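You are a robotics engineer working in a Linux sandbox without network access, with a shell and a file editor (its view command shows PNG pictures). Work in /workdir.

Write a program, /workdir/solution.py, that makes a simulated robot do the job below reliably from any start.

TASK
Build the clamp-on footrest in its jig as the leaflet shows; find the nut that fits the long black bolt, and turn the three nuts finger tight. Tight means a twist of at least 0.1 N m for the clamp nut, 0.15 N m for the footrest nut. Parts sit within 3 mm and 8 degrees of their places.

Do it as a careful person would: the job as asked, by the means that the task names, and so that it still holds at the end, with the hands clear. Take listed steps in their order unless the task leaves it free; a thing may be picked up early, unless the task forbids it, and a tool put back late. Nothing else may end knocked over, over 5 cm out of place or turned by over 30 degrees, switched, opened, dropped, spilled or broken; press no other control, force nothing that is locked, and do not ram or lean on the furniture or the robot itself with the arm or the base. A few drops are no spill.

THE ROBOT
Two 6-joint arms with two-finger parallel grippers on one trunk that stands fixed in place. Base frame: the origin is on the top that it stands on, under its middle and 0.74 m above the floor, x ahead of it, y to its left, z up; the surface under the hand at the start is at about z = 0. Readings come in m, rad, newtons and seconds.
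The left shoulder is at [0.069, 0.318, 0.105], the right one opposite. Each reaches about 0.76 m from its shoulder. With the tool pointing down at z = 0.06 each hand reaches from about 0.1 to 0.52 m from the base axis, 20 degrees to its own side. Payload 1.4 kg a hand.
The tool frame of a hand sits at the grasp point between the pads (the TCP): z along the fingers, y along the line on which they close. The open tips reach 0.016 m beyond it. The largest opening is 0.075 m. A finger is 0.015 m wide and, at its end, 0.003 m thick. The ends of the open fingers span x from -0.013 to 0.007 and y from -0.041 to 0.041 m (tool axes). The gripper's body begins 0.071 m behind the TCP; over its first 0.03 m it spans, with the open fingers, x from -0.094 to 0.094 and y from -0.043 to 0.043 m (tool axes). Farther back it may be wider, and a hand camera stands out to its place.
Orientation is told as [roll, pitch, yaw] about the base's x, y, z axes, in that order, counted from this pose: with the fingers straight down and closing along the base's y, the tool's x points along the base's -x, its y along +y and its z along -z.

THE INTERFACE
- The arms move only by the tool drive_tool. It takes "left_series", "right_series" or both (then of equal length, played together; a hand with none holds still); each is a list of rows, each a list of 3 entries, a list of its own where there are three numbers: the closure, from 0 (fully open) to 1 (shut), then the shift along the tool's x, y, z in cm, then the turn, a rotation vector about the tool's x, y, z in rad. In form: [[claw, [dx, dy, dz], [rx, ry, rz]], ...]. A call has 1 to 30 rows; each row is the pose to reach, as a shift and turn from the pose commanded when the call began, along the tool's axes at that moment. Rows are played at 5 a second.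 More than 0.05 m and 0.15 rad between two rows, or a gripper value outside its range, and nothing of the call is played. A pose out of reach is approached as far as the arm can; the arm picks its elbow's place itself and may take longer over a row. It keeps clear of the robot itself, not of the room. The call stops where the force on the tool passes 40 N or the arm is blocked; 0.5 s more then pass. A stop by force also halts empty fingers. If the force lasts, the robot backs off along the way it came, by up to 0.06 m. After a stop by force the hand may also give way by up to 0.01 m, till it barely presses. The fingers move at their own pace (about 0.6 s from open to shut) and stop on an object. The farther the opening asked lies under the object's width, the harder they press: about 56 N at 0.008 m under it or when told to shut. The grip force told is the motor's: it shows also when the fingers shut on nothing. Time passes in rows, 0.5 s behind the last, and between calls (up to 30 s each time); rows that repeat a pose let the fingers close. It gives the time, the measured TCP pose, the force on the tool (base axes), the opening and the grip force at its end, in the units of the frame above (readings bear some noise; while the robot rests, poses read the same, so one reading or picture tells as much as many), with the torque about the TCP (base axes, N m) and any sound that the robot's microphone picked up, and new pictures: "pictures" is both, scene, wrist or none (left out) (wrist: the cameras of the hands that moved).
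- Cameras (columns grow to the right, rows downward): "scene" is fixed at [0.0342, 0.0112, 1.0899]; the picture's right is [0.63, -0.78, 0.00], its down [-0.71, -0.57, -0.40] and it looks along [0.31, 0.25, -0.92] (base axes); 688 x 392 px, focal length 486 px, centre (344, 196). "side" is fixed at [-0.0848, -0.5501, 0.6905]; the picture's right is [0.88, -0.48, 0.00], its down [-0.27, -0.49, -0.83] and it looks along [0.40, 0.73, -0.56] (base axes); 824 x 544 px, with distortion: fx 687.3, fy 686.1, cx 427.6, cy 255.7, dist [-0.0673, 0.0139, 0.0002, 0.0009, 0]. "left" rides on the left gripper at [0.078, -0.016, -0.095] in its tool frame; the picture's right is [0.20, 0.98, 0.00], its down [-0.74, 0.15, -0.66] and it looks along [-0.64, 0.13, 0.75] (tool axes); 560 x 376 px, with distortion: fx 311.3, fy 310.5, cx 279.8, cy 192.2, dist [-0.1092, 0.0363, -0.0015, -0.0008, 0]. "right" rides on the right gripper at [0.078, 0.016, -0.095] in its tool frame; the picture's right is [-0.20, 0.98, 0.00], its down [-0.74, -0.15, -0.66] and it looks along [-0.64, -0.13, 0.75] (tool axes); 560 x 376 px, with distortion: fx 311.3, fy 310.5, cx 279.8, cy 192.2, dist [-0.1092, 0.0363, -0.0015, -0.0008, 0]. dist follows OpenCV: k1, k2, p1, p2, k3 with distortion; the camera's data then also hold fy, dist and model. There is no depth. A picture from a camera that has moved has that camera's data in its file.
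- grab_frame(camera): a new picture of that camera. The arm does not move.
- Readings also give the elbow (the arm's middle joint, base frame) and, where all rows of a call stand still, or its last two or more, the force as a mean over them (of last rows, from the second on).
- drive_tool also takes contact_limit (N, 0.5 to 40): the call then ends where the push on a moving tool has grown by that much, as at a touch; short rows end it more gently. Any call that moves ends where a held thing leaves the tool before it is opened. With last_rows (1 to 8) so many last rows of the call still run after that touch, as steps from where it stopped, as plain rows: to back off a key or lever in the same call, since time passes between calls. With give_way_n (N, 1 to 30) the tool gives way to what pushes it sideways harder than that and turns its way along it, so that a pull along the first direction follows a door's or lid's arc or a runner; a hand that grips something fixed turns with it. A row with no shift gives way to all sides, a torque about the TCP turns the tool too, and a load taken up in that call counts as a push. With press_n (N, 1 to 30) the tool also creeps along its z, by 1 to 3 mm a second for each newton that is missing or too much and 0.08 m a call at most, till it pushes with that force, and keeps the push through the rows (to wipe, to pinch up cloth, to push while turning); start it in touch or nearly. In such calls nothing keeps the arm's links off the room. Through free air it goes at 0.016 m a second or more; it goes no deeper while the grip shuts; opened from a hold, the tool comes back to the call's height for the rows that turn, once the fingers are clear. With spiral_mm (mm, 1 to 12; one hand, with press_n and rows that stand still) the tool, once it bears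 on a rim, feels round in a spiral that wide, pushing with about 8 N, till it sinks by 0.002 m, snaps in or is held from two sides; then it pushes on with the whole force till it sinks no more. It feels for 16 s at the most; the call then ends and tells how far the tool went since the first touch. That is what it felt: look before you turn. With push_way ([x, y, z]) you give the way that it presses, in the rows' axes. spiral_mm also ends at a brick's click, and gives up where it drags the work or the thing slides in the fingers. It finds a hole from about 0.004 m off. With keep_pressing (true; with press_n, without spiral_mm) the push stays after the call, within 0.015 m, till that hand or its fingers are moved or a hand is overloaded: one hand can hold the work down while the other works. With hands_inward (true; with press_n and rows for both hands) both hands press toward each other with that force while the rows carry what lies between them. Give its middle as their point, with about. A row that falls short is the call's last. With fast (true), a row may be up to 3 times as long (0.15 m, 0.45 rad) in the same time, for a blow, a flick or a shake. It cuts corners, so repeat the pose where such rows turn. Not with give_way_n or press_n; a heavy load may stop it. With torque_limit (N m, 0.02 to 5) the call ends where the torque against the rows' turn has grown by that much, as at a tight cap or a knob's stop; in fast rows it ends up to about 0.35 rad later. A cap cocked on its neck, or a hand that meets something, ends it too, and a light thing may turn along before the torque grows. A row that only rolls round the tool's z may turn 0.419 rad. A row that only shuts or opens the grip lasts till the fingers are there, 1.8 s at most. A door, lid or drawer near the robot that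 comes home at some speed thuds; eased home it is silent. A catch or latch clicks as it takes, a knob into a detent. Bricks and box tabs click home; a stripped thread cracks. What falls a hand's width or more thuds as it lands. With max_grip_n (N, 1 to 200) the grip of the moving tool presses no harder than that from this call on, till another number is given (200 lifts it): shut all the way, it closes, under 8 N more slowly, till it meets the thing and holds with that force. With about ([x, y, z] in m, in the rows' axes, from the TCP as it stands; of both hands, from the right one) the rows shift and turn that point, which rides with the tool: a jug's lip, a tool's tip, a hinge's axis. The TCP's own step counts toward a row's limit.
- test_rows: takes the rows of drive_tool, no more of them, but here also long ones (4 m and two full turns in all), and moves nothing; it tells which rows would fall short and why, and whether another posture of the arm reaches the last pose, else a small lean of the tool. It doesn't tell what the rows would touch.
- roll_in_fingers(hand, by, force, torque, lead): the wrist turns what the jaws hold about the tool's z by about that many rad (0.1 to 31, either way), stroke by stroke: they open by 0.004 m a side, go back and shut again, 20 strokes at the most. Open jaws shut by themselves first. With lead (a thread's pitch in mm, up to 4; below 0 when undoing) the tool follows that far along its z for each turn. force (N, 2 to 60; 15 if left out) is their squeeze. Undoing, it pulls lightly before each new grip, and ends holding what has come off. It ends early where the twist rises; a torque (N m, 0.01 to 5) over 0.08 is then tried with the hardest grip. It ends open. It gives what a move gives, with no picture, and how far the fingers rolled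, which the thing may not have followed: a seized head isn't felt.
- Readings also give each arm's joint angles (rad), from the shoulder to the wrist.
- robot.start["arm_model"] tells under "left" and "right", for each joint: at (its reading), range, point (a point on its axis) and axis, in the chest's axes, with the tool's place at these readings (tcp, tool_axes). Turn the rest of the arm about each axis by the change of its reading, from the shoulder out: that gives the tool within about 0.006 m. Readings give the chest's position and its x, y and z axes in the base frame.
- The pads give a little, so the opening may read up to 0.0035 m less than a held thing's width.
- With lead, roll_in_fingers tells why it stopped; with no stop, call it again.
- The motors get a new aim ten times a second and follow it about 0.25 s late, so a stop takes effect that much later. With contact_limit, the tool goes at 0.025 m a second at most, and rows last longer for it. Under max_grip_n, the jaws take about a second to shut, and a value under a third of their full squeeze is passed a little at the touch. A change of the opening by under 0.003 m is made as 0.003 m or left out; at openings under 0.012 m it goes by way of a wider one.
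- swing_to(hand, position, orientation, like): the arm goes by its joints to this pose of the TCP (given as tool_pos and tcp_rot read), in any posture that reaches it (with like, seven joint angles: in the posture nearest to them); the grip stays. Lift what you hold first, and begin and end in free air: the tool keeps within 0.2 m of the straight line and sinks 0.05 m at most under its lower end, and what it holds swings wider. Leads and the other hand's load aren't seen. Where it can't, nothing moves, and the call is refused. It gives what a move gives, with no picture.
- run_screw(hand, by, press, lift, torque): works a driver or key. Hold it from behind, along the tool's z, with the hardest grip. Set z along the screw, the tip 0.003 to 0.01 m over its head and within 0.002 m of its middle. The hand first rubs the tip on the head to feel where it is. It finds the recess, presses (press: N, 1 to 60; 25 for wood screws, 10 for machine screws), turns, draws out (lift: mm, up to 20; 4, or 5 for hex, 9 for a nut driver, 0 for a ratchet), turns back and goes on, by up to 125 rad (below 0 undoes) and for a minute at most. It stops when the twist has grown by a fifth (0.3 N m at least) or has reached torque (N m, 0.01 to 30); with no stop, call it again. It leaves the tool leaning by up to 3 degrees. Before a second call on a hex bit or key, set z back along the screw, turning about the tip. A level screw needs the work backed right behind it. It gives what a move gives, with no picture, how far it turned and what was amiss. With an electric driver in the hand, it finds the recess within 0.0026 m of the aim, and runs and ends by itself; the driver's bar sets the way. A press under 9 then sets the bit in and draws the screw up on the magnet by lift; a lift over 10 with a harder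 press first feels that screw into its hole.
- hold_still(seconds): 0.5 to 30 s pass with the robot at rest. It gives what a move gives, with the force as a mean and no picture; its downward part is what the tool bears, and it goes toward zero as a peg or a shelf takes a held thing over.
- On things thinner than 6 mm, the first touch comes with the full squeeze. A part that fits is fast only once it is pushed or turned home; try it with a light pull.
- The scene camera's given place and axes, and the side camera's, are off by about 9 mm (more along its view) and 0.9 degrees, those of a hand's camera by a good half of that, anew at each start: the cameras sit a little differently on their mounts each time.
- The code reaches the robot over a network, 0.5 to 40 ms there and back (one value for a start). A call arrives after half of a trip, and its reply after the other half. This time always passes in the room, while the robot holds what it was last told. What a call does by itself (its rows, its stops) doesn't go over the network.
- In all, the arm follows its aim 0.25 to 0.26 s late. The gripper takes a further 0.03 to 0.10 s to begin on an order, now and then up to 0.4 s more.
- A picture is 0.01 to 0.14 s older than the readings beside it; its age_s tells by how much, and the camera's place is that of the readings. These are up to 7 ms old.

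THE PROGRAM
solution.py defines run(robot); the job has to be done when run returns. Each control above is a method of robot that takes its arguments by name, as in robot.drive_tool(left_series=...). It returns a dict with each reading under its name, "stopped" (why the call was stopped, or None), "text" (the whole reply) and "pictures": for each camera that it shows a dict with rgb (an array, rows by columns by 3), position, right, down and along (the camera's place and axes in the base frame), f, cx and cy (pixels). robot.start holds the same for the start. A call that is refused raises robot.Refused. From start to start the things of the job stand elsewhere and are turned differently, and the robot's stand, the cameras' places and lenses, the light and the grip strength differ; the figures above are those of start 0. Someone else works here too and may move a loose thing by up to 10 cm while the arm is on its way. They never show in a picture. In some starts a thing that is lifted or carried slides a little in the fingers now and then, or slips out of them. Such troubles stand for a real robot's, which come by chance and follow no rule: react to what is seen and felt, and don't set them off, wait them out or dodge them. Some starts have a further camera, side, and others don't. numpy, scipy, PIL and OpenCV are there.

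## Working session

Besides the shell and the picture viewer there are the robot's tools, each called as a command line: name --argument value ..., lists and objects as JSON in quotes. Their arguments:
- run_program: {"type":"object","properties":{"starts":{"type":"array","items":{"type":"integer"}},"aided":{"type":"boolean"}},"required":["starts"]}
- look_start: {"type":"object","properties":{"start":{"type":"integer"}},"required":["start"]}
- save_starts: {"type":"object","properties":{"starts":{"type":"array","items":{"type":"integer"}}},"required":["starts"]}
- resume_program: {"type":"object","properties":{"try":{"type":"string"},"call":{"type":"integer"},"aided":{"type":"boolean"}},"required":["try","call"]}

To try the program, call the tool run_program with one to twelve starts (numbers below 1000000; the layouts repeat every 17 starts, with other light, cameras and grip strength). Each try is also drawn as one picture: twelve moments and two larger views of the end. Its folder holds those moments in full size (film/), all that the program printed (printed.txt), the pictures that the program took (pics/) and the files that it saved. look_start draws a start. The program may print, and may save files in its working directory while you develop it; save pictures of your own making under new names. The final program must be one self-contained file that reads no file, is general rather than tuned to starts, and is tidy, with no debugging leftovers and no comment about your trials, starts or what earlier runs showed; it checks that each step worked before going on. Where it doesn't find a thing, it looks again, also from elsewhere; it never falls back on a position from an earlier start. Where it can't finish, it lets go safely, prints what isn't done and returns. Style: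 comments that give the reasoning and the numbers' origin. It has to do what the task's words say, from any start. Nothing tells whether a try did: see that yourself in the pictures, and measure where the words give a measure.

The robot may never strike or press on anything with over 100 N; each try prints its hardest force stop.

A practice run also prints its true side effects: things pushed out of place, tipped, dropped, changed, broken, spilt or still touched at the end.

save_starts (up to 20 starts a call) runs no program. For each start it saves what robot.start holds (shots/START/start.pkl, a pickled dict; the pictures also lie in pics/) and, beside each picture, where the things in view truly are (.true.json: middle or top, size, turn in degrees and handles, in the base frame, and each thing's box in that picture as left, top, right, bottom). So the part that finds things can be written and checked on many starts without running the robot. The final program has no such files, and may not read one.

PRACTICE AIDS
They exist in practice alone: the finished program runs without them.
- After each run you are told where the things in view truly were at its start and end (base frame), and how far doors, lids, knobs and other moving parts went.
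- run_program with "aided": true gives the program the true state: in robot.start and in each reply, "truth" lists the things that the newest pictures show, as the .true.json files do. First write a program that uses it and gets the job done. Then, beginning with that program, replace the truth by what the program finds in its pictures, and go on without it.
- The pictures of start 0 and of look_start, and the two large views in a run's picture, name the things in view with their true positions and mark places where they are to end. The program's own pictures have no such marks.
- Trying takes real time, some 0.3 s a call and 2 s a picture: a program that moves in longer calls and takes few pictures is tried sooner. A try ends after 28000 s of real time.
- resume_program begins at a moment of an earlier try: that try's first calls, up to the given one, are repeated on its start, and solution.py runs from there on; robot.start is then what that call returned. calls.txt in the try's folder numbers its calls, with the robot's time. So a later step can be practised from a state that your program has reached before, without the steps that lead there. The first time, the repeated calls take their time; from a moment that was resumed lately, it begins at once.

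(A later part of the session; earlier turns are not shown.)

```bash
cd /workdir; cat src/k_job.py
```

```text
# ---------------------------------------------------------------------------------- the job

class Step:
    """A part's seat in the jig (y and z in mm, turn in degrees), what it goes onto, and the heights
    (mm, of its origin in the jig) at which it meets the top of that and has to be lined up."""

    def __init__(self, kind, y, z, yaw, *stops):
        self.kind, self.stops = kind, stops
        self.seat = pose((0, y * MM, z * MM)) @ about("z", np.radians(yaw))
        self.thing = None       # the part, once it is in
        self.aim = None         # the pose that it was last meant to have there
        self.stuck = False      # whether it sits too high or aslant
        self.done = False


TRIES = 8
LEAST_SCORE = 0.33      # parts in the jig score 0.4 to 0.9, and an empty seat up to 0.3
LEG_TOP, BOLT_TOP = 72.3, 151.5
# Nuts: the thread's pitch, how far they slide onto its tip, and the twist to stop at, which is twice
# what is asked: the torque's reading errs by up to 0.1 N m, and the pads give way at about 0.5 N m.
THREADS = {"clamp nut": (1.25 * MM, 3.1 * MM, 0.25), "footrest nut": (1.75 * MM, 4.4 * MM, 0.35)}
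# Where to try a hole, from where the pictures show it: twice there, then on a ring round it.
POKES = np.vstack([np.zeros((2, 3)), ring(1.7, 0, n=7)[np.arange(7) * 3 % 7]]) * MM
TWISTS = np.array([0, 0, 0, 0, 0.25, -0.25, 0.5, 0.12, -0.12])      # and the bolt's head, in other turns


def leaflet_steps():
    return [Step("bolt", POST_Y, 46.5, 0, (54, None)),
            Step("U-bolt", U_Y, 11.3, 90, (31, None)),
            Step("tube", U_Y, 33.9, 0, (LEG_TOP + 8, "U-bolt")),
            Step("saddle", U_Y, 42, 90, (LEG_TOP, "U-bolt")),
            Step("bracket", 1, 56, -90, (BOLT_TOP, "bolt"), (LEG_TOP, "U-bolt")),
            Step("clamp nut", U_Y - LEG, 62, 0, (LEG_TOP, "U-bolt")),
            Step("clamp nut", U_Y + LEG, 62, 0, (LEG_TOP, "U-bolt")),
            Step("rubber", POST_Y, 61.5, 0, (BOLT_TOP, "bolt")),
            Step("washer", POST_Y, 133.5, 0, (BOLT_TOP, "bolt")),
            Step("footrest nut", POST_Y, 136.5, 0, (BOLT_TOP, "bolt"))]


class Job(Workshop):

    def __init__(self, robot):
        super().__init__(robot)
        self.steps = leaflet_steps()
        self.lookouts = []      # the postures from which the helper watches a part go in, each with its error there

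    def alike(self, step):
        return [other for other in self.steps if other.kind == step.kind]

    def part(self, kind):
        return next((thing for thing in self.seated if thing.kind == kind), None)

    def ways(self, step):
        """The ways into its seat, one for each turn that a part may have there."""
        seats = self.jig.T @ step.seat @ twins(step.kind)
        entry = step.stops[0][0] * MM - step.seat[2, 3]
        if step.kind not in THREADS:
            return raised(seats, np.r_[0, np.linspace(5 * MM, entry + 0.012, 5)])
        # A nut may have any turn, and there has to be room to start it by a sixth of a turn.
        seats = self.jig.T @ step.seat @ about("z", np.arange(0, 2 * PI, PI / 12)) @ up(entry - THREADS[step.kind][1])
        return seats[:, None] @ np.concatenate([up([0, 0.005, 0.016]), about("z", [-PI / 6, -PI / 3])])

    def sight(self, onto=None, touching=False, guided=False):
        """Measure the held part, the tool and what the part goes onto against the jig, with both hands' cameras.

        guided: the part is already on its rods or in its socket, where it cannot swing.
        """
        hand, held, helper = self.hand, self.hand.held, self.helper
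        self.still_held(hand)
        targets = [onto] if onto else []
        anchors = [thing for thing in [self.jig, *self.seated] if thing is not onto]
        doubts = [[0.5 * MM, 0.3 * MM, 0.5 * MM, 0.01, 0.01, 0.015]] + [[0.3 * MM] * 2 + [0] + [0.005] * 3] * len(targets)
        watched = []
        for q, _ in self.lookouts:
            if norm(helper.q - q) > 0.1:
                self.bench.travel(helper, q)
            watched.append((helper.look(), hand.tool))
        views = [hand.look_close()]
        for view, then in watched:
            view.crept = then @ inv(hand.tool)
            views.append(view)
        believed = np.array([view.T for view in views])
        cameras = inv([hand.error] + [error for _, error in self.lookouts]) @ believed
        # The part is first taken to be where it was, and is only sought elsewhere if that fits worse than it did.
        for search in (False, True):
            tool = cameras[0] @ inv(hand.mount())
            for view, T in zip(views, cameras):
                view.T, view.screens = T, view.screens if view.hand is hand else hand.screens(inv(T) @ tool)
            part = Thing(held.kind, tool @ held.T, held.shape)
            if search:
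                part.T = between_pads(part, views, tool, hand.width, anchors + targets, touching)
            poses, cameras = measure(views, [part, *targets], doubts, anchors, (6, 5, 4, 3, 2, 2)[2 * search:], part,
                                     [tool @ up(0.008)] + [thing.T for thing in targets])
            for item, T in zip([part, *views], [poses[0], *cameras]):
                item.T = T
            score = scan(part, views, np.zeros((1, 3)))[1]
            if guided or 0 < held.score < score + 0.05:
                break
        before = held.T  # DEV
        held.T, held.score = hand.mount() @ inv(cameras[0]) @ part.T, score
        if onto:
            onto.T = poses[1]
        hand.error, *errors = believed @ inv(cameras)
        self.lookouts = [(q, error) for (q, _), error in zip(self.lookouts, errors)][::-1]     # the next begins from here
        note(" sight %.2f" % held.score, "S" * int(search), mm((held.T - before)[:3, 3]), mm(turn_of(held.T @ inv(before))), "arm", mm((hand.error @ poses[0] - poses[0])[:3, 3]), *[mm((e @ poses[0] - poses[0])[:3, 3]) for e in errors])
        self.robot.note("sight2", before=before, believed=believed, width=hand.width, score=held.score, onto=bool(onto), touching=touching, cameras=cameras, part=(part.kind, poses[0]), things=[(t.kind, t.T) for t in anchors + targets], mount=hand.mount())

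    def add_lookout(self, way):
        """Give the helper one more place to watch from, while the building hand goes through these postures.

        One is mostly enough; but if the holding hand's camera sees little of the jig, nothing else
        tells how far the part is along the helper's line of sight.
        """
        first = self.lookouts[0][0] if self.lookouts else None
        self.lookouts.append((self.bench.posture_to_watch(self.helper, self.hand, way, first), np.eye(4)))

    def tool_for(self, T):
        """Where to send the tool, for the held part to get to T."""
        return self.hand.error @ T @ inv(self.hand.held.T)

    def install(self, step):
        """Take a part from the table to its seat; a nut only onto the tip of its thread."""
        hand, bench, kind = self.hand, self.bench, step.kind
        seat = self.lift_off(step) if step.thing else self.fetch(kind, self.ways(step))[0]
        hand.error, self.lookouts = np.eye(4), []
        hover = step.stops[0][0] * MM + 0.012 - seat[2, 3]
        # It may slide down on the way, so it arrives as much higher as the arm allows.
        path = hand.solve(self.tool_for(up(np.r_[hover - 0.012, 0, hover + np.arange(0, 0.03, 0.005)]) @ seat))
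        path = path[np.cumprod(hand.arm.room(path) > 0.02).astype(bool)]
        if len(path) < 3:
            raise Trouble(f"the {kind} has slid too far in the fingers")
        bench.travel(hand, path[-1])
        for _ in range(2 if kind == "bracket" else 1):      # that one hides the jig from the hand that holds it
            self.add_lookout(path[[0, 1, -1]])
        step.aim = seat
        for k, (height, onto) in enumerate(step.stops):
            if k:
                self.slide_down(seat, (height + 9) * MM, self.part(onto))
            depth = THREADS[kind][1] if kind in THREADS else 6 * MM
            seat = self.enter(seat, height * MM, self.part(onto), depth, path[[0, 1, -1]])
        step.aim = self.start_nut(step) if kind in THREADS else self.push_home(seat)
        self.let_go(hand, hand.width + 2 * GAP, hover + 0.03)
        self.check(step)
        if not step.thing or step.stuck:
            raise Trouble(f"the {kind} is not in its seat")

    def lift_off(self, step):
        """Take a part that is stuck in the jig out again. Returns its seat."""
        thing, seat = step.thing, self.expected(step)
        lift = step.stops[0][0] * MM + 0.012 - thing.T[2, 3]
        ways = raised(thing.T @ twins(step.kind), np.r_[0, np.linspace(5 * MM, lift, 5)])
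        plan = plan_grip(self.bench, self.hand, grips(step.kind), [ways], thing, self.spurned)
        if not plan:
            raise Trouble(f"the {step.kind} is stuck where it cannot be gripped")
        try:
            self.take(self.hand, thing, ways[:, 0], plan, lift)
        finally:
            if self.hand.held:
                self.seated.remove(thing)
                step.thing = None
        return seat @ twins(step.kind)[plan[3][0]]

    def slide_down(self, seat, height, onto):
        """Lower the held part along the bolt to this height. It may catch where the thread meets the shank."""
        for aside in POKES[:5]:
            if self.lower(self.tool_for(pose(aside) @ self.lined_up(seat, height, onto)), 3 * MM, (0, 1, 2)):
                return
            self.hand.rise(6 * MM)
            self.sight(guided=True)
        raise Trouble(f"the {self.hand.held.kind} does not go down")

    def push_home(self, seat):
        """Lower the held part to its seat, or as near as the fingers can follow it, and return its pose."""
        hand = self.hand
        for _ in range(2):
            goals = up(np.arange(0, 0.01, 1 * MM)) @ seat
            free = self.bench.clearance(hand, hand.solve(goals @ inv(hand.held.T))) > -0.5 * MM
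            goal = goals[free.argmax()]
            self.lower(self.tool_for(goal), 2 * MM, (0, 1, 2))
            self.sight(guided=True)
            T = inv(hand.error) @ hand.tool @ hand.held.T
            note(" down", free.argmax(), mm((inv(seat) @ T)[:3, 3]), mm(turn_of(inv(seat) @ T)), hand.reply["left_force"])
            if T[2, 3] < goal[2, 3] + 3 * MM:
                return T
            hand.rise(3 * MM)       # pressing locks a part that is cocked on its rods
        if T[2, 3] > seat[2, 3] + 25 * MM:       # over less, it is left to slide home by itself
            raise Trouble(f"the {hand.held.kind} does not go down")
        return T

    def lined_up(self, seat, height, onto):
        """The pose in which a part, with its origin at this height, is in line with the top of what it goes onto."""
        T = up(height - seat[2, 3]) @ seat
        if onto is None:
            return T
        meant = self.jig.T @ next(step.seat for step in self.steps if step.thing is onto)
        top = onto.T @ up(onto.shape.corners[:, 2].max())
        turn = 0 if onto.kind == "bolt" or self.part("bracket") else wrap(yaw_of(onto.T) - yaw_of(meant), PI)
        return pose(top[:3, 3] * (1, 1, 0)) @ about("z", turn) @ pose(-meant[:3, 3] * (1, 1, 0)) @ T

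    def enter(self, meant, height, onto, depth, way):
        """Line the held part up just over this height, and lower it by the depth past there. Returns its seat.

        Where it meets a rim, it is lifted and tried a little aside: dragged, it would take the loose bolt along.
        """
        hand, slack = self.hand, min(3 * MM, depth - 1.3 * MM)
        hole = inv(meant) @ (*(onto.T if onto else meant)[:2, 3], meant[2, 3], 1)

        def tool_for(gap):
            return self.tool_for(pose(aside) @ self.lined_up(seat, height + gap, onto))

        def miss(gap):
            return ((tool_for(gap) - hand.tool) @ hand.held.T @ hole)[:3]

        self.sight(onto)
        for aside, twist in zip(POKES, TWISTS * (hand.held.kind == "bolt")):
            seat = meant @ about("z", twist)
            # The joints stick and slip, so that a millimetre is about as near as they get.
            for gap, within in np.array([(9, 2.5), (3, 0.7), (3, 0.9), (3, 1.1), (3, 1.4)]) * MM:
                if norm(miss(gap) * (1, 1, 0.3 * (gap < 5 * MM))) > within:
                    hand.settle(tool_for(gap), 0.6 * within, (hand.held.T @ hole)[:3], 3)
                    self.sight(onto)
                    note("  miss", mm(miss(gap)))
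            through = self.lower(tool_for(-depth), slack, (0, 1))
            self.sight(onto, touching=True)
            note("  in", through, mm(aside), mm(miss(-depth)))
            if through and -miss(-depth)[2] < slack + 1 * MM:
                return seat
            hand.rise(miss(6 * MM)[2] + 2 * MM)
            if len(self.lookouts) < 2:
                self.add_lookout(way)
                self.sight(onto)
        raise Trouble(f"the {hand.held.kind} does not go in")

    def lower(self, T, within, radii):
        """Lower the tool to T and press lightly; where the part catches, work it round in circles of these radii (mm).

        The arm gives by about 1.5 mm a newton, so the way is gone in pieces, to press with 10 N at most.
        """
        hand, start = self.hand, self.hand.tool
        off = inv(start) @ T
        pieces = int(norm(off[:3, 3]) / 0.014) + 1
        for k in range(1, pieces + 1):
            goal = moved(start, np.r_[off[:3, 3], turn_of(off)] * k / pieces)
            slack = within if k == pieces else 4 * MM
            hand.glide(up(-1.5 * MM * (k == pieces)) @ goal, 2 * MM, free=False)
            for radius in radii:
                if hand.tool[2, 3] < goal[2, 3] + slack:
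                    break
                note("  caught", mm((hand.tool - goal)[:3, 3]), radius, hand.reply["left_force"])
                press = max(hand.tool[2, 3] - 5 * MM, goal[2, 3] - 3 * MM) - goal[2, 3]
                a = np.linspace(0, 4 * PI, 21)[:-1]
                r = radius * MM * np.sin(a / 4) ** 0.5
                circles = pose(np.c_[r * np.cos(a), r * np.sin(a), np.full(len(a), press)])
                hand.follow(hand.solve(circles @ goal)[::1 if radius else 8], free=False)
                hand.glide(up(-1.5 * MM * (k == pieces)) @ goal, 2 * MM, free=False)
            if hand.tool[2, 3] > goal[2, 3] + slack:
                return False
        return True

    def expected(self, step):
        """Where a part in the jig should be: in its seat, turned as it was put in; a nut on its thread."""
        seats, T = self.jig.T @ step.seat @ twins(step.kind), step.thing.T if step.thing else step.aim
        if step.kind in THREADS:
            return pose((*seats[0, :2, 3], T[2, 3])) @ about("z", yaw_of(T))
        return seats[norm(turn_of(inv(seats) @ T), axis=1).argmin()]

    def look_in_jig(self, step, count):
        """Look at a step's part from a few sides, and measure all that is in the jig, starting from where it should be."""
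        thing, views = step.thing, self.close_views(self.hand, step.thing.centre, count)
        if not views:
            raise Trouble(f"the {step.kind} cannot be looked at")
        for other in self.steps:
            if other.thing:
                other.thing.T = self.expected(other)
        earlier = [other for other in self.seated if other is not thing]
        doubt = [1 * MM] * 3 + [0.015, 0.015, 0.03]
        _, cameras = measure(views, earlier, [doubt] * len(earlier), [self.jig], (6, 4, 3, 2))
        for view, T in zip(views, cameras):
            view.T = T
        heights = np.arange(step.seat[2, 3] - 3 * MM, step.stops[0][0] * MM + 2 * MM, 1 * MM) - thing.T[2, 3]
        turns = about("z", np.arange(-2, 3) * PI / 15) if LOOKS[step.kind][1] == PI / 3 else [np.eye(4)]
        thing.T, _ = scan(thing, views, square(3 * MM, 1 * MM, heights), turns, [self.jig, *earlier])
        poses, cameras = measure(views, self.seated, [doubt] * len(self.seated), [self.jig], (3, 3, 2, 2))
        for item, T in zip([*self.seated, *views], [*poses, *cameras]):
            item.T = T
        thing.score = scan(thing, views, square(0.5 * MM, 0.5 * MM), others=[self.jig, *earlier])[1]
        if step.kind == "washer":       # the bare rubber has much the same edges, but is 0.9 dark against 0.2 to 0.5
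            face = apply(thing.T, ring(11.5, 3) * MM)
            thing.score *= np.mean([view.read(colours(view)[..., DARK], view.project(face)) for view in views]) < 0.8
        self.robot.note("check", cameras=cameras, things=[(t.kind, t.T) for t in [self.jig, *self.seated]], kind=thing.kind)
        note(" seated %s %.2f" % (step.kind, thing.score), mm((inv(self.jig.T @ step.seat) @ thing.T)[:3, 3]), "tilt %.2f" % tilt_of(thing.T))

    def check(self, step):
        """Find out whether a step's part is in the jig, and whether it is down. Bad news takes a second, closer look."""
        self.park(self.helper)
        if not step.thing:
            step.thing = Thing(step.kind, self.expected(step))
            self.bench.things.append(step.thing)
            self.seated.append(step.thing)
        thing, first = step.thing, step.thing.T
        for count in (3, 5):
            thing.T = first
            self.look_in_jig(step, count)
            high = thing.T[2, 3] - step.seat[2, 3] > 2.5 * MM or tilt_of(thing.T) > 0.07
            step.stuck = high and step.kind not in THREADS
            if thing.score > LEAST_SCORE and not step.stuck:
                return
        if thing.score < LEAST_SCORE:
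            self.bench.things.remove(thing)
            self.seated.remove(thing)
            step.thing = None

    def start_nut(self, step):
        """Give the held nut its first turn, pressing it lightly onto the thread. Returns its pose."""
        hand = self.hand
        nut = hand.tool @ hand.held.T
        axis = pose(nut[:3, 3]) @ about("z", yaw_of(nut))
        path = hand.solve(up(-2 * MM) @ axis @ about("z", -np.arange(1, 19) * PI / 27) @ inv(hand.held.T))
        free = (hand.arm.room(path) > 0.02) & (self.bench.clearance(hand, path, hand.width + 2 * GAP) > 0)
        path = path[np.cumprod(free).astype(bool)]
        if len(path):
            hand.follow(path, free=False)
        note(" nut on", mm(inv(self.jig.T) @ inv(hand.error) @ nut[:, 3]), len(path))
        place = (inv(hand.error) @ nut)[:3, 3] - (0, 0, THREADS[step.kind][0] * len(path) / 54)
        return pose(place) @ about("z", yaw_of(inv(hand.error) @ hand.tool @ hand.held.T))

    def strokes(self, step):
        """The grip with which a nut can be turned farthest at a time, its width, and the turns from and to."""
        hand, nut = self.hand, step.thing
        yaws, lowest = np.arange(0, 2 * PI, PI / 36), (self.jig.T @ step.seat)[2, 3]
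        poses = up([min(lowest - nut.T[2, 3], 0), 0, 0.014])[:, None] @ pose(nut.T[:3, 3]) @ about("z", yaws)
        best = -np.inf,
        for grip, width, cost in zip(*grips(step.kind)):
            q = hand.solve(poses @ grip)
            free = (hand.arm.room(q) > 0.06).all(0)
            for level in q:
                free[free] = self.bench.clearance(hand, level[free], width + 2 * GAP, skip=[nut]) > 1 * MM
            runs, count = ndimage.label(np.tile(free, 2))
            for run in range(1, count + 1):
                first, last = np.flatnonzero(runs == run)[[0, -1]] * PI / 36
                merit = min(last - first, PI + 0.1) - 4 * cost
                if merit > best[0] and last - first > PI / 3 + 0.15:
                    trim = max(last - first - PI - 0.1, 0) / 2
                    best = merit, grip, width, last - trim, first + trim
        if len(best) == 1:
            raise Trouble(f"there is no room to turn the {step.kind}")
        note(" strokes pitch %.1f" % -np.arctan2(-best[1][2, 0], -best[1][2, 2]), np.round(best[3:], 2))
        return best[1:]

    def turn_nut(self, step, most):
        """Turn a nut down by up to so many radians. Returns how far it went, and whether it is tight."""
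        hand, nut = self.hand, step.thing
        pitch, _, twist = THREADS[step.kind]
        grip, width, high, low = self.strokes(step)
        opening, turned, tight, error = width + 2 * GAP, 0, False, None

        def tool_for(yaw, rise=0):
            return pose(nut.T[:3, 3] + np.outer(rise, (0, 0, 1))) @ about("z", yaw) @ grip

        while turned < most - 0.05 and not tight:
            start = high - (high - yaw_of(nut.T)) % (PI / 3)        # the fingers meet two flats
            hand.grip(opening)
            if error is None:
                self.bench.travel(hand, hand.solve(tool_for(start, 0.014)[0]))
                view = hand.look_close()
                _, (camera,) = measure([view], [], [], [self.jig, *self.seated])
                error = view.T @ inv(camera)
                hand.glide(error @ tool_for(start)[0], 3 * MM)
            else:
                now = start - (start - end) % (2 * PI)
                hand.follow(hand.solve(error @ tool_for(np.linspace(now, start, int((start - now) / 0.12) + 2)[1:])))
            hand.settle(error @ tool_for(start)[0], 1.2 * MM, tries=2)
            self.shut(hand, step.kind, width)
            if hand.width < width - 4 * MM:
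                raise Trouble(f"the {step.kind} is not on its thread")
            w0 = hand.width  # DEV
            yaws = np.linspace(start, max(low, start - most + turned), 30)
            yaws = np.linspace(start, yaws[-1], int((start - yaws[-1]) / 0.1) + 2)[1:]
            try:
                hand.follow(hand.solve(error @ tool_for(yaws, (yaws - start) * pitch / (2 * PI) - 0.5 * MM)),
                            free=False, torque_limit=twist)
            except Stopped:
                tight = True
            end = start - wrap(start - yaw_of(inv(error) @ hand.tool @ inv(grip)) - 2) - 2
            turned += start - end
            nut.T = pose(nut.T[:3, 3] - (0, 0, (start - end) * pitch / (2 * PI))) @ about("z", end)
            note("  T %.2f z%.1f w%.1f/%.1f m%.2f" % (start - end, nut.T[2, 3] * 1000, w0 * 1000, hand.width * 1000, hand.reply["left_moment"][2]), end="")
        self.let_go(hand, opening, 0.03)
        note("")
        return turned, tight

    def tighten(self, steps):
        """Run nuts down to their seats, and then tighten them by turns, so that the clamp stays level."""
        def above(step):
            return step.thing.T[2, 3] - step.seat[2, 3]

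        def check(step):
            self.check(step)
            if not step.thing:
                raise Trouble(f"the {step.kind} is not on its thread")

        for step in steps:
            self.turn_nut(step, 2 * PI * above(step) / THREADS[step.kind][0] - PI)
            check(step)
        settled = 0
        for step in steps * 8:
            turned, tight = self.turn_nut(step, 2 * PI)
            settled = settled + 1 if tight and turned < 0.5 else int(tight)
            if settled >= 2:
                break
            if above(step) < -2 * MM:
                check(step)
        else:
            raise Trouble(f"the {step.kind} does not get tight")
        for step in steps:
            check(step)
            if above(step) > 2.5 * MM:
                raise Trouble(f"the {step.kind} binds before it is down")

    def advance(self, step):
        """Get a step done from wherever it stands. Like nuts are tightened when the last of them is on."""
        alike = self.alike(step)
        for other in alike[:alike.index(step) + 1]:
            if not other.thing or other.stuck:
                self.install(other)
        if self.part("bolt"):           # now the rubber is the tallest loose part
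            self.hand.floor = 0.09
        if step is alike[-1]:
            if step.kind in THREADS:
                self.tighten(alike)
            for other in alike:
                other.done = True

    def recover(self, step):
        """Get the hands empty and into free air, and see what has become of the step's part."""
        self.free_hands(step)
        for other in self.alike(step):
            if other.aim is not None:       # what slips out over its seat may well fall into it
                self.check(other)

    def free_hands(self, step):
        if not self.helper.held and self.bench.lowest(self.helper, self.helper.q[None])[0] > 0.08:
            with contextlib.suppress(Trouble):      # it is tried again when the other hand has moved
                self.park(self.helper)
        for hand in self.hands:
            if hand.held:
                hand.grip(0, SQUEEZE.get(hand.held.kind, 200))
                if hand.width < hand.held_width - 3 * MM:
                    self.last_seen[hand.held.kind] = hand.tool[:3, 3]
                    note("TROUBLE dropped at", mm(hand.tool[:3, 3]))
                    self.let_go(hand, hand.held_width + 2 * GAP, 0.02)
            if hand.held:
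                self.bench.back_off(hand, 0.11 if norm((hand.tool - self.jig.T)[:2, 3]) < 0.1 else 0.02)
                self.put_aside(hand, self.jig.T @ step.seat)
                for other in self.alike(step):
                    other.aim = other.thing and other.aim
            elif self.bench.clearance(hand, hand.q, floor=0.06)[0] < 0.008:
                self.let_go(hand, hand.width + 2 * GAP * (hand.opening == 0))
        self.park(self.helper)

    def lift_hands(self):
        for hand in self.hands:
            self.bench.back_off(hand, 0.02)

    def attempt(self, action, recover):
        """Do something, and try again after trouble."""
        for tries in range(TRIES):
            try:
                if tries:
                    recover()
                return action()
            except Trouble as trouble:
                print("Trouble:", trouble)
        raise Trouble(f"given up after {TRIES} tries")

    def set_up(self):
        for action in (self.look_over_table, self.calibrate_helper):
            self.attempt(action, self.lift_hands)
        # The two bolts are one step of the leaflet. Next to the arm's base, the long one needs all the room there is.
        if any(norm(bolt.centre[:2] - self.hand.arm.base) < 0.085 for bolt in self.loose("bolt")):
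            self.steps[:2] = self.steps[1::-1]

    def do(self, step):
        self.attempt(lambda: self.advance(step), lambda: self.recover(step))

    def withdraw(self):
        """End with the hands empty and clear of the work."""
        step = next((step for step in self.steps if not step.done), self.steps[-1])
        try:
            self.attempt(lambda: (self.free_hands(step), self.park(self.hand)), self.lift_hands)
        except Trouble:
            for hand in self.hands:
                if hand.held:
                    print(f"The {hand.side} hand keeps hold of the {hand.held.kind}: it cannot be put down safely.")


def run(robot):
    job = Job(robot)
    try:
        job.set_up()
        for step in job.steps:
            job.do(step)
    except Exception as error:      # whatever it is, the hands have to be got clear
        print("Stopped:", error)
    job.withdraw()
    left = [step.kind for step in job.steps if not step.done]
    print("Not done: " + ", ".join(left) if left else "The footrest is built, and its three nuts are tight.")
```

```bash
cd /workdir; cat t42.py | head -40; grep -n "left out" src/*.py; sed -n 1,60p src/a_geom.py
```

```text
from rp import *; mm=lib.mm
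import collections; D=collections.defaultdict(list)
for run in sorted(glob.glob('runs/02[367]_*')):
    if not os.path.exists(run+'/s0.ck'): continue
    job,R=load_job(run); TT=true_things(run,job.jig.T)
    for t in job.bench.things[1:]:
        d=min(norm((u.centre-t.centre)[:2]) for u in TT if u.kind==t.kind); o=min(TT,key=lambda u:norm((u.centre-t.centre)[:2]))
        D[t.kind,d<.02].append('%.2f'%t.score+('' if d<.02 else '(%s r%.0f %s)'%(run[-2:],norm(t.centre[:2]-(.06,.3))*1000,o.kind[:3] if norm((o.centre-t.centre)[:2])<.02 else '-')))
for k in sorted(D): print(k,len(D[k]),' '.join(sorted(D[k])[:5] if k[1] else sorted(D[k])))
src/g_calib.py:46:            print("a view is left out:", trouble)
"""Builds the clamp-on footrest in its jig.

The arm's readings are several degrees off, and the parts fit within half a millimetre. So the
program first calibrates the arm and its camera on the jig, and from then on measures everything
by fitting models of the parts to the edges in the hand camera's pictures: the part on the table
before each grasp, and the held part together with its seat before each insertion.

Poses are 4 x 4 matrices in the base frame, in metres. Shapes are given in millimetres.
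"""
import contextlib
import copy
import functools
import itertools

import cv2
import numpy as np
from scipy import ndimage
from scipy.spatial import ConvexHull
from scipy.spatial.transform import Rotation

MM = 1e-3
PI = np.pi
norm = np.linalg.norm
inv = np.linalg.inv


class Trouble(Exception):
    """A step did not work out; it may be tried again."""


class Stopped(Trouble):
    """The robot refused a move, or ended it early."""


class FellShort(Stopped):
    """The robot ended a move to keep clear of itself, or at the end of its reach."""


# ---------------------------------------------------------------------------------- geometry

def pose(shift=(0, 0, 0), turn=(0, 0, 0)):
    """The pose with this origin and rotation vector; either may be a stack."""
    shift, turn = np.broadcast_arrays(np.asarray(shift, float), np.asarray(turn, float))
    T = np.zeros(shift.shape[:-1] + (4, 4))
    T[..., :3, :3] = Rotation.from_rotvec(turn.reshape(-1, 3).copy()).as_matrix().reshape(T.shape[:-2] + (3, 3))
    T[..., :3, 3] = shift
    T[..., 3, 3] = 1
    return T


def about(axis, angle):
    return pose(turn=np.multiply.outer(angle, np.eye(3)["xyz".index(axis)]))


def up(height):
    return pose(np.multiply.outer(height, [0, 0, 1.0]))


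def turn_of(T):
    return Rotation.from_matrix(T[..., :3, :3]).as_rotvec()
```

```bash
cd /workdir; cat src/g_calib.py
```

```text
# ---------------------------------------------------------------------------------- calibration

def blue(rgb):
    """The jig's blue: its share of blue over red is about 0.25, and the table's about -0.3."""
    rgb = cv2.blur(rgb, (3, 3)).astype(float)
    return (rgb[..., 2] - rgb[..., 0]) / (rgb[..., 2] + rgb[..., 0] + 10) > 0.06


def jig_guesses(views):
    """Places on the table where a patch of the plate's size is blue and its surroundings are not."""
    xs, ys = np.arange(0, 0.62, 0.005), np.arange(-0.75, 0.8, 0.005)
    cells = grid(xs, ys, [0.015])
    count = total = 0
    for view in views:
        pixels = view.project(cells)
        count = count + view.shows(pixels)
        total = total + view.shows(pixels) * view.read(blue(view.rgb), pixels)
    share = (total / np.maximum(count, 1)).reshape(len(xs), len(ys))
    score = 2 * ndimage.uniform_filter(share, 25, mode="constant") - 1.5 * ndimage.uniform_filter(share, 41)
    score = ndimage.gaussian_filter(score, 1)
    peaks = np.argwhere((score == ndimage.maximum_filter(score, 31)) & (score > 0.25))
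    return [pose((xs[i], ys[j], 0)) for i, j in sorted(peaks, key=lambda p: -score[tuple(p)])[:3]]


def tour(hand, q):
    """An order of these postures that always goes to the nearest one next."""
    left, order, at = list(range(len(q))), [], hand.q
    while left:
        order.append(min(left, key=lambda i: norm((q[i] - at) * (2, 1, 1, 1, 1, 1))))
        left.remove(order[-1])
        at = q[order[-1]]
    return order


def views_from(bench, hand, postures):
    views = []
    for i in tour(hand, postures):
        try:
            bench.travel(hand, postures[i], hold=5)
            if not hand.held and hand.opening < OPEN:
                hand.grip(OPEN)
            views.append(hand.look())
        except Trouble as trouble:
            print("a view is left out:", trouble)
    return views


def jig_views(bench, hand, jig, count):
    """Pictures of the jig from postures that differ as much as they can."""
    for lowest, farthest in ((0.6, 0.36), (0.4, 0.46)):       # lower and farther only if the jig is out of reach
        q, _ = bench.viewpoints(hand, jig[:3, 3] + (0, 0, 0.02), np.arange(0.2, farthest, 0.05), lowest=lowest)
        q = q[::len(q) // 1200 + 1]
        q = q[bench.clearance(hand, q, floor=hand.floor - 0.01) > 0.015]
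        if len(q) > 20 * count:
            break
    if len(q) < count:
        raise Trouble("the jig cannot be seen from enough sides")
    spread = q * (1, 1, 1, 1, 1.3, 0.6)
    chosen = [norm(spread - spread.mean(0), axis=1).argmin()]
    while len(chosen) < count:
        chosen.append(norm(spread[:, None] - spread[chosen], axis=2).min(1).argmax())
    return views_from(bench, hand, q[chosen])


def calibrate(hand, views, jig, jig_known):
    """Fit the hand's calibration, and the jig's pose unless it is known, to pictures of the jig. Returns that pose."""
    if len(views) < 5:
        raise Trouble("too few views of the jig")
    q, play = np.array([view.q for view in views]), np.array([view.play for view in views])

    def place(x):
        cameras = hand.tool_at(q, play, x[:17]) @ hand.mount(x[:17])
        return inv(cameras) @ moved(jig, np.r_[x[17:19], 0, 0, 0, x[19]])

    doubt = np.r_[CALIBRATION_DOUBT, [1e-6] * 3 if jig_known else (0.015, 0.015, 0.3)]
    x = np.r_[hand.calibration, 0, 0, 0]
    if not hand.calibrated:
        # At first the jig shows up to 50 pixels from where it is expected, too far to match edges.
        # So the middles of the blue patches are matched first, and the jig's turn by their overlap.
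        patches = []
        for view, T in zip(views, place(x)):
            labels, n = ndimage.label(blue(view.rgb) & ~view.blind)
            near = ndimage.binary_dilation(view.silhouette(JIG, T), iterations=25)
            patches.append(ndimage.binary_fill_holes(labels == 1 + np.bincount(labels[near], minlength=n + 2)[1:].argmax()))
        middle = np.array([[0, 0, 0.015]])
        for step in range(7):
            if step in (2, 4) and not jig_known:
                def overlap(yaw):
                    masks = [view.silhouette(JIG, T) & ~view.blind for view, T in zip(views, place(np.r_[x[:19], yaw]))]
                    return sum((a & b).sum() / max((a | b).sum(), 1) for a, b in zip(masks, patches))
                best = max(x[19] + (np.arange(-PI, PI, PI / 18) if step == 2 else np.arange(-0.12, 0.13, 0.03)), key=overlap)
                jig, x[19] = jig @ about("z", best), 0
                x[17:19] = about("z", -best)[:2, :2] @ x[17:19]
            masks = [view.silhouette(JIG, T) & ~view.blind for view, T in zip(views, place(x))]
            good = np.array([min(a.sum(), b.sum()) > 1500 for a, b in zip(masks, patches)])
            if good.sum() < 4:
                raise Trouble("no jig here")
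            miss = np.array([np.subtract(ndimage.center_of_mass(b), ndimage.center_of_mass(a))[::-1]
                             for a, b, ok in zip(masks, patches, good) if ok]).ravel()
            at = np.array([views[0].pixels(apply(place(x + 1e-6 * e), middle))[good].ravel()
                           for e in np.vstack([np.zeros(20), np.eye(20)])])
            J = (at[1:] - at[0]).T / 1e-6
            w = 1 / (1 + (miss / (60 if step < 2 else 8)) ** 2) / 4 ** 2
            x += np.linalg.solve(J.T @ (J * w[:, None]) + np.diag(doubt ** -2), J.T @ (w * miss) - x / doubt ** 2)
    # Edges of one picture err together by about 0.3 pixels, so each of some hundreds counts as 5 pixels.
    sights = [(view, JIG, ()) for view in views]
    x, _ = fit(sights, place, x, doubt, (10, 8, 6, 5, 4, 3), np.zeros(20), noise=5)
    # Now the fingers are near enough to be matched too. They tie the camera to the tool.
    hand.calibration, hand.calibrated = x[:17], True
    bare = [copy.copy(hand.place_camera(view)) for view in views if view.width > OPEN - 0.001]
    for view in bare:
        view.blind = np.arange(len(view.blind))[:, None] + 0 * view.blind > RAIL_ROW
    x, _ = fit(sights + [(view, OPEN_FINGERS, ()) for view in bare],
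               lambda x: np.concatenate([place(x), [inv(hand.mount(x[:17]))] * len(bare)]),
               x, doubt, (10, 8, 6, 4, 3, 2, 2), np.zeros(20), noise=5)
    found = fit(sights, place, x, np.full(20, 1e-9), (2,))[1]
    if found < 0.35:
        hand.calibration, hand.calibrated = np.zeros(17), False
        raise Trouble("the jig's edges do not fit")
    hand.calibration = x[:17]
    for view in views:
        hand.sample = hand.place_camera(view)
    jig = moved(jig, np.r_[x[17:19], 0, 0, 0, x[19]])
    hand.table = table_tone(views, jig)
    note("calibrated", len(views), round(found, 2))
    return jig


def survey(bench, hand, centre, radius, seen):
    """Look over the table round a centre, till it all has been seen well from two sides, as far as it can be."""
    cells = grid(np.arange(-0.03, 0.56, 0.025), np.arange(-0.7, 0.76, 0.025), [0.005])
    cells = cells[norm(cells[:, :2] - centre[:2], axis=1) < radius]
    random, sample = np.random.default_rng(len(seen)), hand.sample
    q = random.uniform(np.maximum(hand.arm.limits[:, 0] + 0.06, (-1.8, -0.8, 0.8, 0.2, 0.7, -3)),
                       np.minimum(hand.arm.limits[:, 1] - 0.06, (1.8, 0.8, 2.4, 3, 2.45, 3)), (30000, 6))
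    tools = hand.tool_at(q)
    keep = (tools[:, 2, 3] > hand.floor + 0.02) & (tools[:, 2, 3] < 0.25) & ((tools @ hand.mount())[:, 2, 2] < -0.45)
    q = q[keep & (tools[:, 0, 3] > 0.05) & (abs(tools[:, 1, 3]) < 0.65)][:1000]
    q = q[hand.own_gap(q) > 0.03]
    q = q[bench.clearance(hand, q, floor=hand.floor - 0.01) > 0.015]

    def quality(camera):
        """About the pixels per millimetre on each cell, up to 1.2."""
        eye, local = camera[:3, 3], apply(inv(camera), cells)
        rays = cells - eye
        length = norm(rays, axis=1)
        hidden = ~sample.shows(sample.pixels(local)) | (local[:, 2] < 0)
        for post in [(0, 0)] + [other.arm.base for other in bench.hands]:
            t = np.clip(rays[:, :2] @ (post - eye[:2]) / (rays[:, :2] ** 2).sum(1), 0, 1)
            hidden |= norm(eye[:2] + t[:, None] * rays[:, :2] - post, axis=1) < 0.045
        return np.minimum(0.31 / length * np.sqrt(eye[2] / length), 1.2) * ~hidden

    best = np.sort([np.zeros(len(cells))] * 2 + [quality(view.T) for view in seen], axis=0)[-2:]
    options = np.array([quality(camera) for camera in hand.tool_at(q) @ hand.mount()])
    chosen = []
    while len(chosen) < 16:
        gain = (np.maximum(options - best[1], 0) + 0.6 * np.maximum(np.minimum(options, best[1]) - best[0], 0)).sum(1)
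        gain[chosen] = 0
        if gain.max() < 5:
            break
        chosen.append(gain.argmax())
        best = np.sort([*best, options[chosen[-1]]], axis=0)[-2:]
    return views_from(bench, hand, q[chosen])
```

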